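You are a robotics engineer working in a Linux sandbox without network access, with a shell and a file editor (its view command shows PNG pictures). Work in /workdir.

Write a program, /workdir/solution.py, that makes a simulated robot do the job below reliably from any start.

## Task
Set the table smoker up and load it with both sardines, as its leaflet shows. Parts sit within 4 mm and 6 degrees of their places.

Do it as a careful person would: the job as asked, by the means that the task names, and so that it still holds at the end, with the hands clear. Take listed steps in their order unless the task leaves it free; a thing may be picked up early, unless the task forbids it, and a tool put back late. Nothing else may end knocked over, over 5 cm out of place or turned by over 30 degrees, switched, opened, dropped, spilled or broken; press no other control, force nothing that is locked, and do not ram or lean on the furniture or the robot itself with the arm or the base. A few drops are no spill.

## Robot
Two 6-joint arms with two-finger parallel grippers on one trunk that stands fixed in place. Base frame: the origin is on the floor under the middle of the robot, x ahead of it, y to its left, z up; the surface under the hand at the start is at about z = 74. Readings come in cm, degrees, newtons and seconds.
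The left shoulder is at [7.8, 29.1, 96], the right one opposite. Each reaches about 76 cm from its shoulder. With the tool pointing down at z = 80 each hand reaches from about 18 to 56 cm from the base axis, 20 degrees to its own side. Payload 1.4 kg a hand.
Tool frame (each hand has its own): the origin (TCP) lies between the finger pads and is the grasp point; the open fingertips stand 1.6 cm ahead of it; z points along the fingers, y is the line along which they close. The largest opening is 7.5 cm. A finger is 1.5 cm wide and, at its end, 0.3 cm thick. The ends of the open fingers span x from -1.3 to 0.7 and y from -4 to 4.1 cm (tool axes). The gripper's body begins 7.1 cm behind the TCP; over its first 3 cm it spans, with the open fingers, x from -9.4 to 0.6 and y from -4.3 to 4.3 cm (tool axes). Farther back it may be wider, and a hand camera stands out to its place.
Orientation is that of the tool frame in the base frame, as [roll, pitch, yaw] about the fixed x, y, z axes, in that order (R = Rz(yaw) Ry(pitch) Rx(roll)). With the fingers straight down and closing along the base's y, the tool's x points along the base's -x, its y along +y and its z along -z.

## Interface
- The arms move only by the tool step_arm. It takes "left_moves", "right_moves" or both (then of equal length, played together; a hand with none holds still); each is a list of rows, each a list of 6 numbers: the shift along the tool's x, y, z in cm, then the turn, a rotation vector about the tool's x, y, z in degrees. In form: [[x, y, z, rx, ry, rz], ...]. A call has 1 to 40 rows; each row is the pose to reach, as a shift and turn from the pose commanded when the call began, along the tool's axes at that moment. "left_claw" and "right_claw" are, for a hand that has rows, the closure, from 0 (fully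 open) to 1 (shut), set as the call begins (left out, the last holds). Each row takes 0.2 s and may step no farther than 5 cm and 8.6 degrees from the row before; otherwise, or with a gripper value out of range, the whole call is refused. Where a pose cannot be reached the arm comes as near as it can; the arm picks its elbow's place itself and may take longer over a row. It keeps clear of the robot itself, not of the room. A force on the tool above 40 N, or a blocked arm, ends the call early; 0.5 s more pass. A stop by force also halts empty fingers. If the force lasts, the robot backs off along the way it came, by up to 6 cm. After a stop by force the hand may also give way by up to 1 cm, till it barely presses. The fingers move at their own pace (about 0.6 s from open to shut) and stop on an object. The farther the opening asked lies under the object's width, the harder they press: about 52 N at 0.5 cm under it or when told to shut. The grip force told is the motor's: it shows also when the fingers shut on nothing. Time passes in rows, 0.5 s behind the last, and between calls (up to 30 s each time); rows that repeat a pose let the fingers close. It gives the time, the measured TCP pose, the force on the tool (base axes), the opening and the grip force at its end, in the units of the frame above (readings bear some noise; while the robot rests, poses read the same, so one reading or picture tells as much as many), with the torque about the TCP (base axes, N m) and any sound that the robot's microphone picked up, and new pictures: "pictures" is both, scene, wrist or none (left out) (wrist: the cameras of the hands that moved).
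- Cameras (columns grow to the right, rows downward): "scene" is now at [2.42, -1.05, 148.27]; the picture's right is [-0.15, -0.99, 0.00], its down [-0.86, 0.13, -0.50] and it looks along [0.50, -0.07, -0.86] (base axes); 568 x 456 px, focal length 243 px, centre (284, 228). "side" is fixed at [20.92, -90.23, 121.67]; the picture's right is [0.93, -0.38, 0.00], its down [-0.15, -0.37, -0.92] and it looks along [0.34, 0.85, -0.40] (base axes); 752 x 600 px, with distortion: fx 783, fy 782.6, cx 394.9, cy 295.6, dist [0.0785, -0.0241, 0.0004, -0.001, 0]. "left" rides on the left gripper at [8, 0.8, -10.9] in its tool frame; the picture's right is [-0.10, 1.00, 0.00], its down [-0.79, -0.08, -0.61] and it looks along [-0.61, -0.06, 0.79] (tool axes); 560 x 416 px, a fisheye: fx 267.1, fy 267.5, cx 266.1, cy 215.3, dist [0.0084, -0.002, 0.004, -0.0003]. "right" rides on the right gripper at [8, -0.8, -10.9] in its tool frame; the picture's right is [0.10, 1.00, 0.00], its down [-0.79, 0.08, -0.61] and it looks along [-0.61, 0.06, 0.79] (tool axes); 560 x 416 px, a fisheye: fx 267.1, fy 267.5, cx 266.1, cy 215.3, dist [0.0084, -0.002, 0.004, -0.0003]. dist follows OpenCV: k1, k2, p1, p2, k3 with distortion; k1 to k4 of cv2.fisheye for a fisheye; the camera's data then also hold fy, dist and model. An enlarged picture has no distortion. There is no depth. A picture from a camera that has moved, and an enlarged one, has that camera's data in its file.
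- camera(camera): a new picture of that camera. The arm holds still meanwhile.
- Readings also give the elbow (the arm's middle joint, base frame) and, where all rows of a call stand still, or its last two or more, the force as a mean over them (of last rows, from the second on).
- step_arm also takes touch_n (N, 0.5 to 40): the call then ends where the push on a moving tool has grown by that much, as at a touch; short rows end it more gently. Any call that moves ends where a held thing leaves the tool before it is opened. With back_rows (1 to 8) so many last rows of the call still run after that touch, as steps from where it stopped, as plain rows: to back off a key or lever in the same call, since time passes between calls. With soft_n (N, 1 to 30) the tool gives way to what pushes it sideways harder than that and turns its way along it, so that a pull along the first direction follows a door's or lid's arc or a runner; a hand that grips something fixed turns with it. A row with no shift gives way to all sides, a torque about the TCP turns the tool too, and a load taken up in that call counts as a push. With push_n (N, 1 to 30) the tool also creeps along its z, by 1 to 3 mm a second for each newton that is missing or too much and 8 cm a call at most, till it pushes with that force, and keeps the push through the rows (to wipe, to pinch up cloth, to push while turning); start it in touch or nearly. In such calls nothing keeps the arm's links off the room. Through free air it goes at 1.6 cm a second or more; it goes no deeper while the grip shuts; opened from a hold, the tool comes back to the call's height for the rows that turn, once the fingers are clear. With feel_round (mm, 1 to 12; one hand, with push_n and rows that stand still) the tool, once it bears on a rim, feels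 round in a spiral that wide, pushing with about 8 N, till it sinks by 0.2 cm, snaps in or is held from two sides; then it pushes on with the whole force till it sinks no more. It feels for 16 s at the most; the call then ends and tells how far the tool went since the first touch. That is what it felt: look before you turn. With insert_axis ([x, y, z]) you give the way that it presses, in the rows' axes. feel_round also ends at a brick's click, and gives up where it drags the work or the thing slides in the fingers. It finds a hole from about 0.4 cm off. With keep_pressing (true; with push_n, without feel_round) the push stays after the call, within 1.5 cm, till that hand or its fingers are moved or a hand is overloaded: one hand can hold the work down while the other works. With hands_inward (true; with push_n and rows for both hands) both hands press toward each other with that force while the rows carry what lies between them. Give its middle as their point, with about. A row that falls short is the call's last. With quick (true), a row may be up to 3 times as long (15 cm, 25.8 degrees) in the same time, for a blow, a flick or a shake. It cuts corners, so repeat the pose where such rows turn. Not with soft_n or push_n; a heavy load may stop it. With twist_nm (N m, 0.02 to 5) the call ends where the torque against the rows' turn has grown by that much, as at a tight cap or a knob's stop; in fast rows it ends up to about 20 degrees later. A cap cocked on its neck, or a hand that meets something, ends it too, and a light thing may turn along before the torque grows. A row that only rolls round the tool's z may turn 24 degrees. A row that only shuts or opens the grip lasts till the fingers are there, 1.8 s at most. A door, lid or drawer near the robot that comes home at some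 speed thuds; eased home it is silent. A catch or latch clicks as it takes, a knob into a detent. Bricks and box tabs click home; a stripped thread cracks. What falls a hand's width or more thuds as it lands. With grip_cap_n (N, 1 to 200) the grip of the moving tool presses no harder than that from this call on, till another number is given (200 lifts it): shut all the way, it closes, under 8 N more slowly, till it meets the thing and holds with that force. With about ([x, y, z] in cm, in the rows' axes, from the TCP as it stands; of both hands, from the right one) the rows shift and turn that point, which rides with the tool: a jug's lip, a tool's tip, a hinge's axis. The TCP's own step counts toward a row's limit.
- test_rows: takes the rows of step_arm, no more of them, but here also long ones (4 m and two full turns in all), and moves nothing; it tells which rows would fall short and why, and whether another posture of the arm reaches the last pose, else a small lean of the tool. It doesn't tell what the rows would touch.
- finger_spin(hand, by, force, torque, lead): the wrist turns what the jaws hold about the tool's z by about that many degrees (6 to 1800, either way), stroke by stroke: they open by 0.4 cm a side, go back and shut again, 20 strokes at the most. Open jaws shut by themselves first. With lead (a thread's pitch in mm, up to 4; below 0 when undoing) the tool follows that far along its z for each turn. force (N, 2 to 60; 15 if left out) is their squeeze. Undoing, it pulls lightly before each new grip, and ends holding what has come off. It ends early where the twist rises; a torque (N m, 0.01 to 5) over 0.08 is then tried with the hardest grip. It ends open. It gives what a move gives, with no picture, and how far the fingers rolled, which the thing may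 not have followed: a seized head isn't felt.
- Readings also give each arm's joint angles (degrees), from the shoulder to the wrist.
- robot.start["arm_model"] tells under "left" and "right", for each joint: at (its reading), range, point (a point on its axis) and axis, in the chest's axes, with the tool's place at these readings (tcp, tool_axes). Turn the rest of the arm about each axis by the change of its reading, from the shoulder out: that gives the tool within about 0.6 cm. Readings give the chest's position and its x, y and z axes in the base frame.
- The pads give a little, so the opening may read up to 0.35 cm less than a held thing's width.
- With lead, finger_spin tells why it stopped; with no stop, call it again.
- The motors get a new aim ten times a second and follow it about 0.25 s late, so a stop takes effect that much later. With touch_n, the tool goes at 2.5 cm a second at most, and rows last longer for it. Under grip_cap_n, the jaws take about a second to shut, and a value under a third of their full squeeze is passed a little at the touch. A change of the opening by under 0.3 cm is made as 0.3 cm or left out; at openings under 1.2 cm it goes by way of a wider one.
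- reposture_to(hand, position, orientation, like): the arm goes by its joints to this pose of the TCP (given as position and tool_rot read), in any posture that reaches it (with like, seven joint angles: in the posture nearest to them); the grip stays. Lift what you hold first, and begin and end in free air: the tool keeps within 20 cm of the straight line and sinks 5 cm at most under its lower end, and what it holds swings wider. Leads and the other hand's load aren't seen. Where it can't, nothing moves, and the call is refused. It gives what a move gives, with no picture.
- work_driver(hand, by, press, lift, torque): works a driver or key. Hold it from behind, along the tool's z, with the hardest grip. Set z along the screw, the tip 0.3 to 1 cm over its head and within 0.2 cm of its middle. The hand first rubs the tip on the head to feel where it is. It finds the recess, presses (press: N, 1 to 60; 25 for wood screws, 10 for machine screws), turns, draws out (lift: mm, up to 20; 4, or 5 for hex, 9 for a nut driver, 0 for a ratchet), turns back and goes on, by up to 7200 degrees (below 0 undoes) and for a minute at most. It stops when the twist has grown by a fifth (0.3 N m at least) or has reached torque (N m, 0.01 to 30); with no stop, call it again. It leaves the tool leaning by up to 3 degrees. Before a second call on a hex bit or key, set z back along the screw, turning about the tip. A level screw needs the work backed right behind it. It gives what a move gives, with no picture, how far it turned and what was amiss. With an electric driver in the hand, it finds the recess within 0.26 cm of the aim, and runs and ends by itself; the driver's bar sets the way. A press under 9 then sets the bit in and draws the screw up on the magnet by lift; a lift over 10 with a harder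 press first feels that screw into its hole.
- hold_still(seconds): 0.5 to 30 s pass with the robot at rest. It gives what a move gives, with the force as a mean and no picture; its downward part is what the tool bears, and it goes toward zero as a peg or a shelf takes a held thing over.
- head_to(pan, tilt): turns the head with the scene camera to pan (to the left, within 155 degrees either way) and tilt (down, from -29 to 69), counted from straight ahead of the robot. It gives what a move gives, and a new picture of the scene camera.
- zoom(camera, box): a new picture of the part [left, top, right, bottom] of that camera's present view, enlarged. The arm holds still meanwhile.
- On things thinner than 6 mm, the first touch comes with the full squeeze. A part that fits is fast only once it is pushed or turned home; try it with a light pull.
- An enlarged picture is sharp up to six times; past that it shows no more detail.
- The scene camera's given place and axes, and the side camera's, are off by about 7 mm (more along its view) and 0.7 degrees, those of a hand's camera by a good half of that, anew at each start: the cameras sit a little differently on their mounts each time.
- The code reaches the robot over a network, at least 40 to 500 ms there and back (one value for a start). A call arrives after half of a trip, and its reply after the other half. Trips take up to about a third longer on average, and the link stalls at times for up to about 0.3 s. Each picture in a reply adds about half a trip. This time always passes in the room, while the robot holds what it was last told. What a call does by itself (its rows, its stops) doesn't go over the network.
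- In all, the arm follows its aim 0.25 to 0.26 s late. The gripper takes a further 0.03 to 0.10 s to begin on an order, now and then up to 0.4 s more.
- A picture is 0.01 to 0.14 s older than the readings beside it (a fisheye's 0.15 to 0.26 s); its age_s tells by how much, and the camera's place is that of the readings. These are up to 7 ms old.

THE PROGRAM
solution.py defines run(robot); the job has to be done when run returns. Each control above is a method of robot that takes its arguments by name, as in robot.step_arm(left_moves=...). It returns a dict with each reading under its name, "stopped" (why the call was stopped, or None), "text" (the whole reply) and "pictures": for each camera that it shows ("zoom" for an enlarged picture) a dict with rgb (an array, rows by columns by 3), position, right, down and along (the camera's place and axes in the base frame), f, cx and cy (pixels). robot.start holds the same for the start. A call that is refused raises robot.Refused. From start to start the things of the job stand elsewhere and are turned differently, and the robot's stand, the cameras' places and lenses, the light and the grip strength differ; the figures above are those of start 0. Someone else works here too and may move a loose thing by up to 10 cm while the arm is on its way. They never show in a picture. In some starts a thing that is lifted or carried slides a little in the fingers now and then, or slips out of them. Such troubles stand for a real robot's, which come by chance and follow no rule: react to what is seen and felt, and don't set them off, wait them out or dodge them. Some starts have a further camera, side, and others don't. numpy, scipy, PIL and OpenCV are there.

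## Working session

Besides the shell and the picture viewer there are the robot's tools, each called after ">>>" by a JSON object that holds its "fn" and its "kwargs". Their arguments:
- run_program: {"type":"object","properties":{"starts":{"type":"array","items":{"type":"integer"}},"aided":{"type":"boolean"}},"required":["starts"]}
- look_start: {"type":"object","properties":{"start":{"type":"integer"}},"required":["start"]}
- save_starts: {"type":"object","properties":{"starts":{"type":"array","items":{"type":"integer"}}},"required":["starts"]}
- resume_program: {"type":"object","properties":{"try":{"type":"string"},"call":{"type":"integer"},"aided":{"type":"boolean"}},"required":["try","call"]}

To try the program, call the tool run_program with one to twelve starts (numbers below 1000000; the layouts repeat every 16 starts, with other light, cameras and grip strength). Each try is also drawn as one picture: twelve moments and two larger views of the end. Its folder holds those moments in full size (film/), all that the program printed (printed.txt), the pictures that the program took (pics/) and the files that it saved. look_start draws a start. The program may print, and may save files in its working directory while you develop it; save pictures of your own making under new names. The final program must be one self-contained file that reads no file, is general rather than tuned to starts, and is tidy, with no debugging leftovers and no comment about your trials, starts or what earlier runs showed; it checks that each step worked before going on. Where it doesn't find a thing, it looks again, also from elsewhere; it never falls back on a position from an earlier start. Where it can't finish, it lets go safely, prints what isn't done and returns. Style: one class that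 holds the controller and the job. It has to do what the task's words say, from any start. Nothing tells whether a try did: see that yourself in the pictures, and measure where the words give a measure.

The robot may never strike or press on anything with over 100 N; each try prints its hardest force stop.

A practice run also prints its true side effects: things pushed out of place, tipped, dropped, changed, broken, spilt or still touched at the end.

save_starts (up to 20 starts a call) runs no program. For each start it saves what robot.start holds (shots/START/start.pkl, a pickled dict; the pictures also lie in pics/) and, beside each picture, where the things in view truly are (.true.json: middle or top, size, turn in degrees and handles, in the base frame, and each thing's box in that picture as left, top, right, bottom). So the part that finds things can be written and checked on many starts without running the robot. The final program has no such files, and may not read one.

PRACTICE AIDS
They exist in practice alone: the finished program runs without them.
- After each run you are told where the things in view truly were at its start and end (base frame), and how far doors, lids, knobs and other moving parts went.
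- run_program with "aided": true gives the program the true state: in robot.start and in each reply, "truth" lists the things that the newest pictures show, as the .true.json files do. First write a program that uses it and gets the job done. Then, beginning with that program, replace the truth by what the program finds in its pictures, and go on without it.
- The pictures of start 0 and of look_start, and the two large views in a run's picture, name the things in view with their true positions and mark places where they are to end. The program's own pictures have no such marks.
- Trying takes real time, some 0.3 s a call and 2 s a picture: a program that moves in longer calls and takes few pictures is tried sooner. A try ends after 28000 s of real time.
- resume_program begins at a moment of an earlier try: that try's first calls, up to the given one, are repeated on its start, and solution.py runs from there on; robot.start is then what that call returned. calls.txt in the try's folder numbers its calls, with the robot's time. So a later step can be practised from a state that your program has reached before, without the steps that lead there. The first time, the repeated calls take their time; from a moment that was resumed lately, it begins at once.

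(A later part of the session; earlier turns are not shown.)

```bash
cd /workdir; sed -n 480,690p src/p5_job.py
```

```text
    def park(self, hand):
        """Takes a hand out of the way. The last bit goes by reposture_to, after which its command is known for sure."""
        if self.command[hand] is not PARKED[hand]:
            if self.scene is not None:
                self.travel(hand, PARKED[hand])
            position = PARKED[hand][:3, 3].tolist()
            orientation = Rotation.from_matrix(PARKED[hand][:3, :3]).as_euler('xyz', degrees=True).tolist()
            self.note(self.robot.reposture_to(hand=hand, position=position, orientation=orientation))
            self.command[hand], self.lag[hand][:, 0] = PARKED[hand], SAG

    def miss(self, frame, points, goal):
        """How far points of a frame are from where they would be with the frame at goal."""
        return apply(goal, points) - apply(self.world(frame), points)

    def is_near(self, frame, points, goal, sideways, height=np.inf):
        shifts = self.miss(frame, points, goal)
        level = abs(shifts[:, 2].mean()) < height and np.ptp(shifts[:, 2]) < 2.6 * height
        return np.linalg.norm(shifts[:, :2], axis=1).max() < sideways and level

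    def trim(self, frame, points, goal, upright_weight):
        """Shifts points of a hand or its load toward goal by a small step, turning only the joints that are worth
        their stiction. Tells whether the points followed."""
        hand, shifts, weights = self.holder(frame), self.miss(frame, points, goal), np.array([1, 1, upright_weight])
        riding = apply(inv(self.given[hand]) @ self.world(frame), points)
        q = joints(hand, self.given[hand])[:6]
        now, *stepped = (forward(hand, q + step) for step in np.vstack([np.zeros(6), .01 * np.eye(6)]))
        effects = [np.r_[((apply(T, riding) - apply(now, riding)) * weights).ravel(), TURN_WEIGHT * between(now, T)[3:]]
                   for T in stepped]
        slope = np.vstack([np.transpose(effects) / .01, .04 * np.eye(6)])
        wanted = np.r_[(shifts * weights).ravel(), TURN_WEIGHT * between(self.world(frame), goal)[3:], np.zeros(6)]
        plans = []
        for used in map(np.array, itertools.product((False, True), repeat=6)):
            if used.any():
                step = np.zeros(6)
                step[used] = np.linalg.lstsq(slope[:, used], wanted, rcond=None)[0]
                excess = (np.abs(np.clip(q + step, *(JOINT_RANGE + [[1.5], [-1.5]])) - q - step)[used] ** 2).sum()
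                sticking = .5 * ((slope * STICTION)[:, used] ** 2).sum()
                plans.append((((slope @ step - wanted) ** 2).sum() + sticking + excess, step))
        step = min(plans, key=lambda plan: plan[0])[1]
        self.drive(hand, [q + step * share for share in (.3, .7, 1)])
        return (slope @ step) @ slope @ (joints(hand, self.given[hand])[:6] - q) > .2 * ((slope @ step) ** 2).sum()

    def steer(self, frame, points, goal, watch, sideways):
        """Brings points of a hand or its load to goal() by the arm's readings, till watch() no longer shows a miss.
        Where they don't follow, it stops pushing."""
        hand, stalls = self.holder(frame), 0
        for _ in range(3):
            for _ in range(7):
                if self.is_near(frame, points, goal(), sideways, .3) or stalls == 3:
                    break
                if not stalls:
                    lag = self.lag[hand].copy()
                stalls = 0 if self.trim(frame, points, goal(), sideways / .3) else stalls + 1
            if stalls == 3:
                self.relax(hand, lag)
            watch()
            if self.is_near(frame, points, goal(), 1.3 * sideways, .4) or stalls == 3:
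                break
        if not self.is_near(frame, points, goal(), 1, 1):
            raise RuntimeError(f'the {hand} hand does not get where it should')

    def relax(self, hand, lag):
        """Takes the push out of a hand that has met something, and goes back to the lag known before that."""
        self.lag[hand], q = lag, joints(hand, self.given[hand])[:6]
        self.send(hand, [q + lag[:, 0] - self.sag(hand, q)])

    def lower(self, frame, points, above, level, sideways):
        """Lowers points of a hand or its load bit by bit to above(level), keeping them in line. Contact ends it."""
        hand = self.holder(frame)
        aim, waited, stalls = np.inf, 0, 0
        while True:
            height = -self.miss(frame, points, above(0))[:, 2].mean()
            in_line = self.is_near(frame, points, above(0), sideways) or waited == 2
            stalls = (stalls + 1) * (height > aim + .25)
            if not stalls:
                lag = self.lag[hand].copy()
            if height < level + .15 or stalls == 3 or (in_line and height > aim + .7):
                self.lag[hand] = lag
                return height
            if in_line or aim == np.inf:
                aim = min(aim, height)
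                aim -= np.clip(aim - level, .3, .6) * in_line
            waited = (waited + 1) * (not in_line)
            self.trim(frame, points, above(aim), .6)

    # ------------------------------------------------------------ handling

    def pick(self, name, hand, grasp):
        """Shuts the hand on a part, watching all the way down that the part stays where it was."""
        what, planned, rest = kind(name), self.world(name), self.rest[name]

        def above(height):
            return flat(z=height) @ self.world(name) @ grasp.pose

        def watch():
            self.look(hand, name)
            moved = np.linalg.norm(self.miss(name, SKELETON[what], planned), axis=1).max() > 3
            if name in self.lost or moved or self.rest[name] != rest:
                raise RuntimeError(f'the {name} does not lie as it did')

        def highest(opening, gap):
            """The height from which on down the hand comes nearer than gap to other things."""
            heights = np.arange(0, 18, .2)
            gaps = room(apply(above(0), hull(opening)) + heights[:, None, None] * [0, 0, 1], things).min(1)
            return heights[gaps < gap].max(initial=0)

        wide, things = min(grasp.opening + 1, 7.5), others(self.layout(), name)
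        opening = wide if (room(apply(above(0), hull(wide)), things) > BERTH + .15).all() else grasp.opening
        top = max(grasp.depth - .3, highest(opening, .45))
        first = max(7, top + 3, highest(max(opening, self.opening[hand]), 2) + 1)
        self.attempt = hand, above(0)
        self.travel(hand, above(first))
        self.grip(hand, opening)
        watch()
        for height in np.linspace(first, top + 1.3, 2 + int((first - top) / 7))[1:]:
            self.move(hand, above(height), pace=1.2)
            watch()
        for _ in range(3):
            self.steer(hand, FINGERTIPS, lambda: above(top + .8), watch, .2)
            if self.lower(hand, FINGERTIPS, above, .05, .22) < .45:
                break
        else:
            raise RuntimeError(f'the fingers do not get round the {name}')
        watch()
        self.hold = Hold(name, hand, grasp, self.world(name), self.lag[hand].copy())
        self.grip(hand, 0, SQUEEZE.get(what, 200))
        if not self.is_gripping():
            raise RuntimeError(f'the fingers shut to {self.opening[hand]} cm on the {name}')

    def is_gripping(self):
        width = self.hold.grasp.width
        return max(width - .7, .1) < self.opening[self.hold.hand] < width + .4

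    def lift(self, name, hand, grasp, height=3.5):
        """Picks a part and takes it up; between the pads it is squared up."""
        self.pick(name, hand, grasp)
        step, square = between(EYE, inv(grasp.pose) @ self.relative(name, hand)[0]), grasp.width < 1
        T = inv(grasp.pose @ nudge(EYE, step * [1, 0, 1, kind(name) == 'sardine', 1, not square]))
        arm, roll = lever(T[:3, 3]), 2 if kind(name) in ('pan', 'sardine') else .7
        self.put(name, hand, T, arm @ spread((.15, .05, .15), (roll, 2, .6 if square else 2)) @ arm.T)
        self.unsure.discard(name)
        self.change_load(hand, name)
        self.move(hand, flat(z=height) @ self.world(hand), pace=height / 4)
        self.watch_load()

    def change_load(self, hand, name):
        """Notes that an arm bends differently as it takes up a part or is rid of it."""
        self.lag_covariance[hand][1:5, 0, 0] += .1
        self.doubt(hand, min(WEIGHT[kind(name)] / 4, 1) * self.leeway(hand))

    def watch_load(self, support=None, closely=False):
        """Looks at the load and at what it is to stand on. A small load, easily hidden, is told by its width."""
        name, hand = self.hold[:2]
        self.look(hand, name, *self.chain(support))
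        if not self.is_gripping() or (name in self.lost and kind(name) not in SMALL):
            raise RuntimeError(f'the {name} is not in the hand as it was')
        if support or closely:
            self.inspect(name, *self.chain(support))
        self.lost.discard(name)
        if support in self.lost:
            raise RuntimeError(f'the {support} is not where it was')

    def seat(self, place, from_afar):
        """Takes the load to its place in its support, lining it up above each narrow passage on the way.
        Where it catches, it is drawn up and tried again a little to one side."""
        name, hand = self.hold[:2]
        what = kind(name)
        (support, _, gates, clearance, _, bias), foot, shift = SEATS[what], FOOT[what], (0, 0)
        bottom, deep_enough = (0, .7 * gates[-1]) if gates[-1] else (.12, 1.2)

        def above(height):
            return flat(-bias, 0, height) @ self.world(support) @ place @ flat(*shift)

        def watch():
            self.watch_load(support)

        def heights():
            return -self.miss(name, foot, above(0))[:, 2]

        def passes(gate, level):
            hover = gate + (1 if gate else .6)
            if heights().min() < hover - 1:
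                self.move(hand, flat(z=hover - heights().min()) @ self.world(hand), pace=.6)
                watch()
            self.steer(name, foot, lambda: above(hover), watch, .55 * clearance)
            self.lower(name, foot, above, max(gate - 1, level), .65 * clearance)
            watch()
            if heights().max() > max(gate - .45, deep_enough):
                return False
            return gate - 1 < level or self.lower(name, foot, above, level, .65 * clearance) < level + 1

        if from_afar:
            self.travel(hand, above(gates[0] + 3) @ inv(self.local[name]))
            watch()
            self.move(hand, above(gates[0] + 1.6) @ inv(self.local[name]), pace=1)
        watch()
        for attempt, shift in enumerate(SEARCH):
            ahead = [gate for gate in gates if gate < heights().max() + .45] or gates[-1:]
            shift = np.multiply(shift, heights().max() > deep_enough)
            if all(passes(gate, level) for gate, level in zip(ahead, [*np.add(ahead[1:], .8), bottom])):
                if self.is_near(name, foot.mean(0)[None], above(0), .18 + .03 * attempt):
                    break
        if heights().max() > 2:
            raise RuntimeError(f'the {name} does not go into its seat')
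        self.placings[name] += 1
        self.let_go(support)

    def put_down(self, goal):
        """Stands the load on the table."""
        name, hand = self.hold[:2]
```

```bash
cd /workdir; cat src/p4_plan.py
```

```text
# ---------------------------------------------------------------- grasps

# Where each part belongs: on what and how high above that one's foot. On its way down it passes gates, narrow places
# that high above its seat (0: it is lined up once more before it lands), with this clearance. Its height, as the
# cameras tell it, may be off by slack, and while it is held it seems nearer to the robot by bias.
Seat = namedtuple('Seat', 'support height gates clearance slack bias')
SEATS = {
    'burner': Seat('stand', .6, (.7,), .2, .38, -.03),
    'pan': Seat('stand', 6.2, (1.2,), .2, .6, .08),
    'cup': Seat('pan', .33, (7.45, .55), .2, .38, 0),
    'plate': Seat('pan', .33, (7.45, 3.7, 0), .3, .7, .1),
    'rack': Seat('pan', 4, (3.8, 0), .3, .7, .06),
    'sardine': Seat('pan', 4.4, (3.4, 0), .25, .6, 0),
    'lid': Seat('pan', 7.05, (.75,), .3, .38, .03),
}
STEPS = ('burner', 'pan', 'cup', 'plate', 'rack', 'sardine 1', 'sardine 2', 'lid')
SARDINE_OFFSET = 2.82
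ROUND = ('burner', 'cup')
HEADINGS = {'burner': 1, 'cup': 1, 'sardine': 360}  # the turn after which a part looks the same, if not 180
FOOT = {what: np.array(mirrored([corner])) for what, corner in (
    ('stand', (9.8, 6.4, 0)), ('burner', (0, 0, 0)), ('cup', (0, 0, 0)), ('pan', (9.2, 5.8, 0)),
    ('plate', (7.65, 5.3, 0)), ('rack', (8.7, 5.3, 0)), ('sardine', (3.5, .2, .8)), ('lid', (8.7, 5.3, 0)))}

# Holds: where on the part, how high the fingertips, the camera's sides, the width held, the opening to come with,
# how far the fingers reach over it, and a cost.
ALL_SIDES = tuple(range(0, 360, 15))
HOLDS = {
    'stand': [((0, 0), .55, ALL_SIDES, 6.2, 7.5, .7, 0)],
    'burner': [((0, 0), 1.15, ALL_SIDES, 5, 6.2, 1.35, 0)],
    'cup': [((0, 0), .8, ALL_SIDES, 4.5, 5.4, 1.2, 0)],
    'lid': [((0, 0), 1.7, ALL_SIDES, 2.8, 4.4, 2, 0)],
    'pan': [((x, y), 5.4, (0, 180), .2, 2, 2.4, .08 * x * x) for x in (-4, -2, 0, 2, 4) for y in (-5.7, 5.7)],
    'plate': [((x, 0), 2.6, (0, 180), .36, 1.8, .8, .5 * x * x) for x in (-1, 0, 1)]
    + [((0, 0), 2.6, (90, 270), 4, 5, .8, .6)],
    'rack': [((x, 0), 1, (0, 180), .3, 1.8, 2, .4 * x * x) for x in (-1, 0, 1)]
    + [((0, 0), 1.2, (90, 270), 4.9, 5.9, 1.8, .6)],
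    'sardine': [((x, 0), .15, (0, 180), 2.8, 3.3, 1.3, .3 * (x + 1.2) ** 2) for x in (-2.2, -1.2, -.2)],
    'sardine askew': [((x, 0), .15, (0, 180), width, width + .5, 1.3, cost)
                      for x, width, cost in ((-4.6, 2.3, .8), (-1.2, 2.8, 0), (4.2, 1.5, .8))],
    'plate overturned': [((x, y), -1.9, (90, 270), .27, 2, 1.9, 0) for x in (-7.52, 7.52) for y in (-4.3, 4.3)],
}
# Grasps of one family differ only by a turn that leaves the part looking the same.
Grasp = namedtuple('Grasp', 'pose depth width opening cost family')
LEANS, TOPPLED_LEANS = list(range(-10, 51, 5)), [-80, -70, -60, -50, -40, 65, 75, 85, 95]
TWISTS = list(itertools.product(range(-24, 25, 8), (-12, 0, 12)))  # about the upright and about a fish's length


def make_grasps(what):
    grasps, families = [], {}
    leans, twists = LEANS + TOPPLED_LEANS * (what in ROUND), TWISTS if what == 'sardine askew' else [(0, 0)]
    leans, over = (range(-60, 61, 5), np.diag([1., -1, -1, 1])) if what == 'plate overturned' else (leans, EYE)
    for (x, y), tips, sides, width, opening, depth, cost in HOLDS[what]:
        for side, lean, (skew, roll) in itertools.product(sides, leans, twists):
            axes = turn([np.radians(roll), 0, 0]) @ tool((0, 0, 0), side + skew, lean)[:3, :3]
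            wide = opening + .04 * abs(skew)
            lowest = min((axes @ [edge, end * wide / 2, 1.6])[2] for edge in (.7, -.5) for end in (-1, 1))
            place = np.array([x, y, 0]) - axes @ [.1, 0, 1.6 - depth / 2]
            same = () if what in ROUND else (x, y, side)
            if same and kind(what) != 'sardine':
                same = min(same, (-x, -y, (side + 180) % 360))
            grasps.append(Grasp(over @ pose((*place[:2], tips - lowest), axes), depth, width, wide,
                                cost + ((lean - 10) ** 2 + skew ** 2 + 3 * roll ** 2) / 900,
                                families.setdefault((same, lean), len(families))))
    return sorted(grasps, key=lambda grasp: grasp.family)


def hull(opening):
    """Points on the fingers, the gripper's body and its camera, in the tool frame."""
    finger = ((1.6, .7, -.5, .2), (.8, .75, -1.3, .33), (-.1, .8, -2.2, .47), (-1, .9, -3, .6), (-1.8, .95, -3.8, .9),
              (-2.5, 1, -4.5, 1.2), (-3.5, 1.05, -6, 1.6), (-4.2, 1.1, -9.2, 1.9), (-5.3, 1.1, -9.3, 2.35))
    points = [(x, side * (opening / 2 + y), z) for z, front, back, thick in finger for side in (-1, 1)
              for x in np.linspace(back, front, 2 + int((front - back) / 1.4)) for y in (0, thick)]
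    points += itertools.product(np.linspace(-9.4, .8, 5), np.linspace(-4.3, 4.3, 5), (-6.3, -8))
    points += itertools.product(range(0, 8), (-1, 1), (-11.3,))
    points += [(8.7 + x, y, z - 11.8) for x, z in ((-1.4, 0), (1.4, 0), (0, 1.4), (0, -1.4)) for y in (-1.8, 1.8)]
    return np.array(points, float)


GRASPS = {what: make_grasps(what) for what in HOLDS}
GRASP_POSES = {what: np.array([grasp.pose for grasp in grasps]) for what, grasps in GRASPS.items()}
GRASP_COSTS = {what: np.array([grasp.cost for grasp in grasps]) for what, grasps in GRASPS.items()}
GRASP_HULLS = {what: np.array([apply(grasp.pose, hull(grasp.opening)) for grasp in grasps])
               for what, grasps in GRASPS.items()}
FAMILIES = {what: grasps[-1].family + 1 for what, grasps in GRASPS.items()}
TALLEST = 8
BERTH = .03 + .05 * np.maximum(np.linalg.norm(hull(0) - [0, 0, 1.6], axis=1) - 1, 0)


def by_family(what, costs):
    return costs.reshape(costs.shape[:-1] + (FAMILIES[what], -1))


def others(layout, *names):
    return [(kind(name), T) for name, T in layout.items() if name not in names]


def crowding(what, T, things):
    """A cost for each grasp of a part at T among things; infinite where the hand doesn't fit."""
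    points = apply(T, GRASP_HULLS[what])
    free = np.minimum(room(points, things + [(what, T)] * (what in SHAPES)), points[..., 2] - TABLE)
    spare = ((free - BERTH) / (2 * BERTH))[:, BERTH > .3].min(1)
    costs = .4 * np.clip(1 - spare, 0, 1) ** 2 + .8 * (free < BERTH).any(1) + GRASP_COSTS[what] / 2
    if kind(what) == 'sardine':  # no fin or wall may come between the fingers
        spans = np.array([np.linspace(*apply(T @ grasp.pose, mirrored([(.1, grasp.opening / 2, .6)], (1,))), 30)
                          for grasp in GRASPS[what]])
        costs[room(spans, things).min(1) == 0] = np.inf
    return np.where((free > .65 * BERTH).all(1), costs, np.inf)


def wrist_room(hand, poses, things):
    """The room round the wrist, and the motor that juts out from it, at those poses where the hand is nearly level."""
    level, result = np.abs(poses[:, 2, 2]) < .55, np.full(len(poses), 9.)
    q = np.radians(joints(hand, poses[level]))
    swing, pitch = q[:, 0], q[:, 1:4].sum(1)
    jut = np.c_[-np.cos(swing) * np.cos(pitch), -np.sin(swing) * np.cos(pitch), np.sin(pitch)]
    points = (poses[level] @ [-ROLL_OFFSET, 0, -HAND, 1])[:, None, :3] + jut[:, None] * [[0], [3], [6], [9]]
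    result[level] = room(points, things).min(1) - 2.5
    return result


def beyond(points, ground):
    """How far points are outside the known table, where other things may stand; toward the robot there are none."""
    planes = ground[ground[:, 0] > -.5]
    return (points[..., :2] @ planes[:, :2].T + planes[:, 2]).max(-1)


def trespass(points, ground):
    """A cost for a hand whose points are low over the unknown table."""
    return .5 * (np.maximum(beyond(points, ground) - 3.5, 0) * (points[..., 2] < TABLE + TALLEST + 2.5)).max(-1)


def access(what, T, things, lift, shunned=()):
    """A cost for each hand and grasp of a part at T, from where it has to go up by lift. It is higher near the
    shunned pairs of hand and tool pose."""
    poses = T @ GRASP_POSES[what]
    costs = np.array([np.maximum(strain(hand, poses), strain(hand, flat(z=lift) @ poses))
                      + 5 * (wrist_room(hand, poses, things) < 1.4) for hand in HANDS])
    for hand, failed in shunned:
        costs[HANDS.index(hand)] += .7 * np.exp(-((poses - failed) ** 2 * [4, 4, 4, .05]).sum((1, 2)))
    return costs + crowding(what, T, things)


def survey(what, places, crowded):
    """Like access for many places at once, by place, hand and family, with one crowding for all."""
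    usable = np.isfinite(crowded)
    costs = np.full((len(places), 2, len(crowded)), np.inf)
    for h, hand in enumerate(HANDS):
        near = np.linalg.norm(places[:, :2, 3] - SHOULDER[hand][:2], axis=1) < 72
        poses = places[near, None] @ GRASP_POSES[what][usable]
        costs[np.ix_(near, [h], usable)] = (strain(hand, poses) + crowded[usable])[:, None]
    return by_family(what, costs).min(-1)


# ---------------------------------------------------------------- plans

Transfer = namedtuple('Transfer', 'cost hand grasp goal')
Slide = namedtuple('Slide', 'cost route')
TOLL, DETOUR, CRAMPED = 1.5, 3.0, 16.0


def seat_pose(name, layout, flip=0):
    """Where a part belongs, its support being where the layout has it."""
    seat = SEATS[kind(name)]
    offset = {'sardine 1': SARDINE_OFFSET, 'sardine 2': -SARDINE_OFFSET}.get(name, 0)
    return layout[seat.support] @ flat(yaw=flip) @ flat(0, offset, seat.height)


def rise(name):
    return SEATS[kind(name)].gates[0] + 1


def handled_as(name, T):
    return 'plate overturned' if name == 'plate' and tilt(T) > TOPPLED else kind(name)


def transfer(name, layout, goal, lift, ground, shunned=()):
    """The best hand and grasp to take a part to goal, and that goal turned as the grasp will bring it."""
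    what, things = handled_as(name, layout[name]), others(layout, name)
    pick, place = (by_family(what, access(what, T, things, up, shunned) + trespass(apply(T, GRASP_HULLS[what]), ground))
                   for T, up in ((layout[name], 3), (goal, lift)))
    costs = pick.min(-1) + place.min(-1)
    h, family = np.unravel_index(costs.argmin(), costs.shape)
    taken, given = (GRASPS[what][family * pick.shape[-1] + side[h, family].argmin()] for side in (pick, place))
    return Transfer(costs.min(), HANDS[h], taken, goal @ given.pose @ inv(taken.pose))


def clear_at(what, places, things, ground, margin):
    """At which places a part would stand on the known table with that much room around it."""
    x, y = HALF_SIZE[what]
    ring = [(a, b) for a in np.linspace(-x, x, 9) for b in np.linspace(-y, y, 7)]
    points = apply(places, np.array([(a, b, .5) for a, b in ring]))
    on_table = (points[..., :2] @ ground[:, :2].T + ground[:, 2]).max((1, 2)) < 0
    result = on_table.copy()
    for other, T in things:
        local = np.abs(apply(inv(T), points.reshape(-1, 3))[:, :2]).reshape(len(places), -1, 2)
        result &= np.linalg.norm(np.maximum(local - HALF_SIZE[other], 0), axis=-1).min(1) > margin
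    return result


def free_places(name, layout, ground):
    yaws = range(0, HEADINGS.get(kind(name), 180), 20)
    spots = itertools.product(np.arange(24, 64, 2.), np.arange(-40, 41, 2.), yaws)
    places = np.array([flat(x, y, TABLE, yaw) for x, y, yaw in spots])
    return places[clear_at(kind(name), places, others(layout, name), ground, 1.2)]


def alike(what):
    """Turns about the upright after which a part looks the same."""
    return range(0, 360, max(HEADINGS.get(what, 180), 30))


def resting_place(name, layout, ground, hand, grasp, near):
    """A free place on the table, not far from near, where the hand can put down what it holds."""
    places = free_places(name, layout, ground)
    places = np.vstack([places @ flat(yaw=yaw) for yaw in alike(kind(name))])
    costs = strain(hand, places @ grasp.pose) + .1 * np.linalg.norm(places[:, :2, 3] - near[:2, 3], axis=1)
    for index in np.argsort(costs)[:200]:
        points = apply(places[index] @ grasp.pose, hull(grasp.opening))
        if costs[index] < np.inf and room(points, others(layout, name)).min() > .8 and not trespass(points, ground):
            return places[index]
    return near


def stopover(name, layout, goal, ground, shunned):
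    """A transfer to a free place on the table from where the part can better be taken to goal."""
    what, things = kind(name), others(layout, name)
    places = free_places(name, layout, ground)
    there = survey(what, places, crowding(what, flat(z=TABLE), []))
    first = (there + by_family(what, access(what, layout[name], things, 3)).min(-1)).min((1, 2))
    second = (there + by_family(what, access(what, goal, things, rise(name))).min(-1)).min((1, 2))
    plans = [Transfer(np.inf, None, None, None)]
    for index in np.argsort(first + second)[:40:4]:
        plan = transfer(name, layout, places[index], 3, ground, shunned)
        onward = transfer(name, {**layout, name: plan.goal}, goal, rise(name), ground, shunned)
        plans.append(plan._replace(cost=plan.cost + onward.cost))
    return min(plans, key=lambda plan: plan.cost)


def tipped(what, roll, pitch=0):
    """A part tipped that far about its x and its y, its lowest point at zero."""
    T = pose(axes=turn(np.radians([roll, pitch, 0])))
    return flat(z=-apply(T, SKELETON[what])[:, 2].min()) @ T


def tumbles(what):
    """Ways in which a part may lie after a fall."""
    if what in ROUND:
        return [tipped(what, roll) for roll in (0, 30, 90)]
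    if what == 'sardine':
        return [tipped(what, 0, pitch) for pitch in (0, -20, 20)]
    rolled = [tipped(what, roll) for roll in (0, 20, 40, 60, 85, 155, 175)]
    return rolled + [tipped(what, 0, pitch) for pitch in (18, 36)]


def fallen(what, T, things):
    """Where a part lands if it falls straight down from T."""
    falls = np.arange(0, 30, .2)
    points = apply(T, SKELETON[what]) - falls[:, None, None] * [0, 0, 1]
    return flat(z=-falls[np.argmax(np.minimum(room(points, things), points[..., 2] - TABLE).min(1) < .1)]) @ T


def could_rest(what, T, things):
    """Whether a part at T is borne by the table or by things, and isn't sunk into them."""
    points = apply(T, SKELETON[what])
    sunk = points[:, 2].min() < TABLE - 1 or (room(points + [0, 0, 1], things) == 0).mean() > .35
    return not sunk and T[2, 3] - fallen(what, T, things)[2, 3] < 2


def at_rest(T):
    """A round part rocked from T onto its foot or its side, whichever is nearer."""
    axis, lying = T[:3, 2], tilt(T) > TOPPLED
    about = np.cross([0, 0, 1], axis)
    return nudge(T, np.r_[0, 0, 0, about / (np.linalg.norm(about) + 1e-9) * np.radians(90 * lying - tilt(T))])


def righting(name, layout, ground, shunned, roll=0):
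    """A transfer that turns a toppled part so far that it drops on its foot, an upturned cup onto its side, or a fish
    on its edge by roll. Where that can't be done, it lays the part as it is where it can."""
    what, held, things = kind(name), handled_as(name, layout[name]), others(layout, name)
    pick, spots = by_family(held, access(held, layout[name], things, 3)).min(-1), free_places(name, layout, ground)
    if what == 'plate':
        slants = {58: 1, 180: 4.5}
    elif what == 'sardine':
        slants = {roll: 1}
    else:
        slants = {25: 1.2, 42: 2.1, 90: 4.5} if tilt(layout[name]) > TOPPLED else {80: 0, 0: 4.5}
    plans, onward = [Transfer(np.inf, None, None, None)], np.inf
    for slant, cost in slants.items():
        stance = rolled(roll, 0, 1.6) if roll else flat(y=-1.5 * (slant == 58)) @ tipped(what, slant)
        places = np.vstack([spots @ flat(yaw=yaw) @ stance for yaw in alike(what)])
        there = survey(held, places, crowding(held, flat(z=TABLE) @ stance, []))
        rest = cost + np.where(slant % 90, 0, (there + onward).min((1, 2))) + .04 * np.abs(places[:, 0, 3] - 40)
        rest += 3 * np.maximum(2 - room(apply(places, SKELETON[what]), things).min(1), 0)
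        onward = np.minimum(onward, cost + there.min(0))
        for index in np.argsort((there + pick).min((1, 2)) + rest)[:240:10 if what in ROUND else 4]:
            plan = transfer(name, layout, places[index], 3, ground, shunned)
            plans.append(plan._replace(cost=plan.cost + rest[index]))
    return min(plans, key=lambda plan: plan.cost)


def handover(name, layout, shunned):
    """How to turn a fish over in the air: a transfer that holds it out, and the grasp with which the other hand then
    takes it from its far side, a finger's width farther along."""
    pick, plans = access('sardine', layout[name], others(layout, name), 3, shunned), []
    for h, index in zip(*np.nonzero(np.isfinite(pick))):
        grasp = GRASPS['sardine'][index]
        x = apply(grasp.pose, [.1, 0, .95])[0]
        along = x + 3.7 if x < -1 else x - 3.7
        seconds = np.array([tool((along, 0, .85), side, lean) @ flat(-.1, 0, -.95)
                            for side in (0, 180) for lean in (10, 20)])
        places = np.array([flat(ahead, 0, 104) @ pose(axes=turn(np.radians([0, pitch, 0]))) @ rolled(180 * h - 90)
                           for ahead in (34, 38, 42) for pitch in range(0, 360, 15)])
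        costs = strain(HANDS[1 - h], places[:, None] @ FISH_RESTS['over'] @ rolled(180) @ seconds)
        costs += (pick[h, index] + strain(HANDS[h], places @ grasp.pose) + .5 * abs(along + 1.2))[:, None]
        place, second = np.unravel_index(costs.argmin(), costs.shape)
        plans.append((Transfer(costs.min(), HANDS[h], grasp, places[place]),
                      grasp._replace(pose=seconds[second], width=2.5)))
    return min(plans, key=lambda plan: plan[0].cost, default=(Transfer(np.inf, None, None, None), None))


def aside(name, layout, ground):
    """A transfer to a free place on the table that leaves more room round the stand."""
    places = free_places(name, layout, ground)
    gaps = np.linalg.norm(apply(places, SKELETON[kind(name)])[..., :2] - layout['stand'][:2, 3], axis=-1).min(1)
    plans = [transfer(name, layout, place, 3, ground) for place in places[np.argsort(-gaps)[:8]]]
    return next((plan for plan in plans if plan.cost < DETOUR), Transfer(np.inf, None, None, None))


def with_stand_at(T, layout, done):
    motion = T @ inv(layout['stand'])
    return {name: motion @ place if name == 'stand' or name in done else place for name, place in layout.items()}


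def outlook(layout, done, stands, flips):
    """What each step still to do would cost, by pose of the stand and step."""
    layout, columns = dict(layout), {}
    motions = stands @ inv(layout['stand'])
    built = ['stand'] + list(done)
    for name in (name for name in STEPS if name not in done):
        what = kind(name)
        goals = [seat_pose(name, layout, flip) for flip in (flips if what == 'sardine' else [0])]
        things = others(layout, name, *built) if len(stands) > 1 else others(layout, name)
        pick = by_family(what, access(what, layout[name], things, 3)).min(-1)
        crowded = crowding(what, goals[0], [(kind(part), layout[part]) for part in built])
        place = np.array([survey(what, flat(z=rise(name)) @ motions @ goal, crowded) for goal in goals])
        columns[name] = np.minimum((place + pick).min((2, 3)), place.min((2, 3)) + DETOUR + pick.min())
        layout[name] = goals[0]
        built.append(name)
    costs = np.stack([np.broadcast_to(column, (len(flips), len(stands))) for column in columns.values()], -1)
    best = np.minimum(costs, 20).sum(-1).argmin(0)
    return costs[best, np.arange(len(stands))], np.array(flips)[best]


def burden(costs):
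    return np.minimum(costs, 20).sum(-1)


def best_slide(layout, done, ground, flips):
    """The least cost of the steps still to do, and the poses along which the stand is to be slid for that."""
    start = layout['stand']
    stay = Slide(burden(outlook(layout, done, start[None], flips)[0])[0] + 2 * DETOUR * (tilt(start) > 2), [])
    if stay.cost < TOLL + .4 * (len(STEPS) - len(done)):
        return stay
    cells = list(itertools.product(range(-11, 4), range(-13, 14), range(-8, 9)))
    places = np.array([flat(start[0, 3] + 1.75 * i, start[1, 3] + 1.75 * j, TABLE, heading(start) + 15 * k)
                       for i, j, k in cells])
    things = others(layout, 'stand', *done)
    near = np.min([np.linalg.norm(places[:, :2, 3] - SHOULDER[hand][:2], axis=1) for hand in HANDS], axis=0) < 65
    usable = near & clear_at('stand', places, things, ground, .9)
    free = {cell: place for cell, place, ok in zip(cells, places, usable) if ok}
    tight = dict(zip(free, ~clear_at('stand', np.reshape(list(free.values()), (-1, 4, 4)), things, ground, 1.8)))
    routes, queue = {}, [(0., (0, 0, 0), [])]
    while queue:
        length, cell, route = heapq.heappop(queue)
        if cell not in routes:
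            routes[cell] = length, route
            for step in itertools.product((-1, 0, 1), repeat=3):
                after = tuple(np.add(cell, step))
                if after in free and after not in routes:
                    heapq.heappush(queue, (length + np.linalg.norm(step) + tight[after], after, route + [after]))
    ends = [cell for cell in routes if any(cell) and sum(cell) % 2 == 0]
    if not ends:
        return stay
    effort = TOLL + np.array([.1 * routes[cell][0] + .6 * tight[cell] for cell in ends])
    rough = effort + burden(outlook(layout, done, np.array([free[cell] for cell in ends]), flips)[0])
    slides = [stay]
    for index in np.argsort(rough)[:12:2]:
        route = [free[cell] for cell in routes[ends[index]][1]]
        costs = outlook(with_stand_at(route[-1], layout, done), done, route[-1][None], flips)[0]
        slides.append(Slide(effort[index] + burden(costs)[0], route))
    return min(slides, key=lambda slide: slide.cost)


def clearing(layout, done, ground, flips, cost):
    """A loose part and its transfer aside, if a slide of the stand then beats this cost."""
    best = None
    for name in ('plate', 'rack', 'cup', 'pan', 'lid'):
        plan = aside(name, layout, ground)
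        if plan.cost < np.inf:
            total = DETOUR + plan.cost + best_slide({**layout, name: plan.goal}, done, ground, flips).cost
            if total < cost:
                best, cost = (name, plan), total
    return best


def stroke(layout, done, route, shunned):
    """The hand and grasp to move the stand by, and as much of the route as that grasp can follow."""
    costs = []
    for T in [layout['stand']] + route:
        moved = with_stand_at(T, layout, done)
        costs.append(access('stand', T, others(moved, 'stand'), 1 if costs else 3, shunned))
    worst = np.maximum.accumulate(costs)
    count = max([n for n in range(1, len(route) + 1) if worst[n].min() < 4], default=0)
    h, index = np.unravel_index((worst[count] + np.mean(costs[:count + 1], axis=0)).argmin(), worst[count].shape)
    return HANDS[h], GRASPS['stand'][index], route[:count]


def known_table(layout):
    """Half-planes (a x + b y + c < 0) around where the parts stand, and a little farther behind the stand."""
    corners = [apply(T, np.c_[mirrored([(*HALF_SIZE[kind(name)], 0)])]) for name, T in layout.items()]
    behind = layout['stand'][:3, 3] + [[12.5, -7, 0], [12.5, 7, 0]]
    planes = ConvexHull(np.vstack(corners + [behind])[:, :2]).equations
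    return planes - [0, 0, 1]
```

```bash
cd /workdir; sed -n 688,715p src/p5_job.py; grep -n "FISH_RESTS\|def rolled" -A3 src/p1_geometry.py src/p2_shapes.py src/p3_vision.py | head -40; cat dev/inject.py; cat dev/wrapper.py; grep -n "inject" -B2 -A22 dev/tracer.py | head -120; cat dev/t_roll.py; cat dev/t_find.py
```

```text
    def put_down(self, goal):
        """Stands the load on the table."""
        name, hand = self.hold[:2]
        self.travel(hand, flat(z=4) @ goal @ inv(self.local[name]))
        for height in (2, 1):
            self.look(hand, name)
            self.inspect(name)
            self.move(hand, flat(z=height) @ goal @ inv(self.local[name]), pace=1)
        self.lower(name, FOOT[kind(name)], lambda height: flat(z=height) @ goal, -.1, .4)
        self.let_go()

    def release(self):
        """Lowers the load, if there still is one, till it stands on something, and lets go."""
        hand, start = self.hold.hand, self.world(self.hold.hand)
        try:
            if self.group(hand) and not self.is_gripping():
                self.drop()
            elif self.group(hand) and self.hold.name != 'stand':
                self.lower(hand, FINGERTIPS, lambda height: flat(z=height - 8) @ start, 0, 1)
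        finally:
            self.let_go()

    def drop(self):
        """Takes the load to have slipped out and fallen."""
        name = self.hold.name
        T = fallen(kind(name), self.world(name), others(self.layout(), *self.group(name)))
        self.put(name, None, T, spread((1, 1, .4), 4))
        for names in (self.unsure, self.fallen, self.lost):
src/p2_shapes.py:36:def rolled(roll, pitch=0, height=.8):
src/p2_shapes.py-37-    return pose((0, 0, height), turn(np.radians([roll, pitch, 0]))) @ flat(z=-.8)
src/p2_shapes.py-38-
src/p2_shapes.py-39-
--
src/p2_shapes.py:136:FISH_RESTS = {'flat': rolled(0), 'over': rolled(-13, 4, .7), 'belly up': rolled(-49, 0, 1.1),
src/p2_shapes.py-137-              'back up': rolled(49, 0, 1.1)}
src/p2_shapes.py-138-
src/p2_shapes.py-139-
"""inject.py run n"""
from t_find import *
import shutil
run,n=sys.argv[1],int(sys.argv[2])
shutil.copy(glob.glob('/workdir/runs/%s*/obs/%03d.pkl'%(run,n))[0],'/workdir/dev/inject.pkl')
pickle.dump(rebuilt(run,n).ground,open('/workdir/dev/ground.pkl','wb'))
import sys; sys.path.insert(0,'/workdir/dev')
from tracer import run
138-        if h not in robot.start.setdefault('pictures',{}): robot.start['pictures'][h]=robot.camera(camera=h)['pictures'][h]
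139-    j=Traced(robot)
140:    if os.path.exists('/workdir/dev/inject.pkl'):
141:        for k,v in pickle.loads(pickle.load(open('/workdir/dev/inject.pkl','rb'))['state']).items():
142-            if k in('parent','local','covariance','unsure','done','lost'): setattr(j,k,v)
143-        j.ground=pickle.load(open('/workdir/dev/ground.pkl','rb'))
144-    try: j.run()
145-    except Exception:
146-        j.log(traceback.format_exc()); print(traceback.format_exc()[-400:])
147-    j.log('END')
148-    pickle.dump(j.moves,open('moves.pkl','wb')); pickle.dump((j.tape,{h:j.given[h+' camera'] for h in HANDS}),open('tape.pkl','wb'))
149-    print('done',len(j.done),'looks',j.n,'real %.0f'%(time.time()-j.t0),j.events)
from t_find import *
for run,n,name in (('039_start137',206,'sardine 1'),('039_start137',241,'sardine 1'),('043_start203',278,'sardine 2'),('043_start204',234,'sardine 1')):
    j=rebuilt(run,n); L=j.layout(); t=time.time(); p,g2=handover(name,L,[]); g=p.grasp; o=HANDS[p.hand=='left']
    B=p.goal@FISH_RESTS['over']@rolled(180)@g2.pose
    print('%.1fs cost %.2f'%(time.time()-t,p.cost),p.hand,g.pose[:3,3],g2.pose[:3,3],p.goal[:3,3],'axis',p.goal[:3,0],'\n qA',joints(p.hand,p.goal@g.pose),'qB',joints(o,B),joints(o,B@flat(z=-9)),'gap %.2f'%distance(gripper_shape(2.6),apply(inv(p.goal@g.pose)@B,hull(2.5)),True).min())
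j=rebuilt('043_start203',329); L=j.layout(); t=time.time(); p=righting('sardine 2',L,j.ground,[],32); print(time.time()-t,p.cost,p.hand,p.goal)
"""t_find.py run n [name]: search with the two overviews n, n+1"""
import sys,time,pickle
from ov import *
np.set_printoptions(linewidth=200,suppress=True,precision=1)
def rebuilt(run,n):
    d=load(run,n); j=SmokerJob.__new__(SmokerJob); j.__dict__.update(pickle.loads(d['state']))
    frames=('scene','left','right','left camera','right camera')+PARTS
    j.slot={name:slice(6*i,6*i+6) for i,name in enumerate(frames)}; j.cup_upside_down=False; j.fallen=set(); j.rest=dict.fromkeys(PARTS,'flat'); j.shunned=[]; j.flips=[0,180]; j.hold=None; j.placings=dict.fromkeys(STEPS,0)
    e=pickle.loads(load(run,25)['state']) if glob.glob('/workdir/runs/%s*/obs/025.pkl'%run) else None
    k=SmokerJob.__new__(SmokerJob); k.__dict__.update(e); j.ground=known_table(k.layout())
    return j
def search_with(run,n,name=None,verbose=True):
    j=rebuilt(run,n); pics=[load(run,n+i)['picture'] for i in (0,1)]
    if name: j.lost.add(name); j.unsure.add(name); j.fallen.add(name)
    j.viewpoints=lambda:iter([('scene',list(zip(pics,HALVES)))])
    j.close_up=lambda parts:max(pics,key=lambda p:in_view(p,apply(inv(j.world('scene'))@parts[0][1],SKELETON[kind(parts[0][0])]*1.2)).mean())
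    c=j.confirm
    def confirm(name,camera,picture,T,cov,unsure):
        r=c(name,camera,picture,T,cov,unsure)
        if verbose: print('  confirm',name,T[:3,3],'%.0f tilt %.0f'%(heading(T),tilt(T)),r)
        return r
    j.confirm=confirm; lost=set(j.lost); t=time.time()
    try: j.find()
    except RuntimeError as e: print(e)
    for name in lost-j.lost: T=j.world(name); print(run,name,'at',apply(T,[0,0,1.7]),'heading %.0f tilt %.0f'%(heading(T),tilt(T)),'%.0f s'%(time.time()-t))
    return j,pics
if __name__=='__main__':
    j,pics=search_with(sys.argv[1],int(sys.argv[2]),*sys.argv[3:])
    ims=[draw(dict(picture=p,after={n:inv(j.world('scene'))@j.world(n) for n in j.local},opening=j.opening)) for p in pics]
    h=max(i.shape[0] for i in ims); cv2.imwrite('/workdir/v/f_%s.png'%sys.argv[1],np.hstack([np.pad(i,((0,h-i.shape[0]),(0,0),(0,0))) for i in ims])[...,::-1])
```

```bash
cd /workdir/dev; export OMP_NUM_THREADS=1; time python3 t_find.py 043_start204 269 "sardine 1"; grep -n "" ../runs/043_start204*/calls.txt | awk -F'[ ]+' '{print}' | sed -n '590,640p' | cut -c1-150
```

```text
  confirm sardine 1 [65.3 18.7 74. ] -94 tilt 0 True
043_start204 sardine 1 at [65.4 18.7 75.7] heading -87 tilt 0 7 s
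590:590 1189.9 s zoom
591:591 1206.2 s step_arm
592:592 1208.0 s step_arm
593:593 1208.3 s camera
594:594 1212.2 s step_arm
595:595 1212.5 s camera
596:596 1214.9 s step_arm
597:597 1216.5 s step_arm
598:598 1216.8 s camera
599:599 1223.7 s step_arm
600:600 1224.7 s reposture_to
601:601 1225.0 s zoom
602:602 1226.0 s zoom
603:603 1226.7 s zoom
604:604 1237.7 s zoom
605:605 1238.6 s zoom
606:606 1239.4 s zoom
607:607 1255.6 s step_arm
608:608 1257.2 s step_arm
609:609 1257.5 s camera
610:610 1261.2 s step_arm
611:611 1261.5 s camera
612:612 1263.9 s step_arm
613:613 1264.2 s camera
614:614 1266.6 s step_arm
615:615 1266.9 s camera
616:616 1269.5 s step_arm
617:617 1271.2 s step_arm
618:618 1272.8 s step_arm
619:619 1273.2 s camera
620:620 1278.3 s step_arm
621:621 1281.1 s step_arm
622:622 1281.4 s camera
623:623 1291.5 s step_arm
624:624 1296.4 s step_arm
625:625 1297.6 s step_arm
626:626 1299.5 s step_arm
627:627 1302.9 s step_arm
628:628 1303.2 s camera
629:629 1309.4 s step_arm
630:630 1310.4 s reposture_to
631:631 1310.8 s zoom
632:632 1311.6 s zoom
633:633 1312.4 s zoom
634:634 1313.2 s zoom
635:635 1313.6 s zoom
636:636 1316.1 s zoom
637:637 1325.2 s zoom
638:638 1332.8 s step_arm
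639:639 1334.4 s step_arm
640:640 1334.7 s camera
real	0m8.615s
user	0m8.459s
sys	0m0.135s
```

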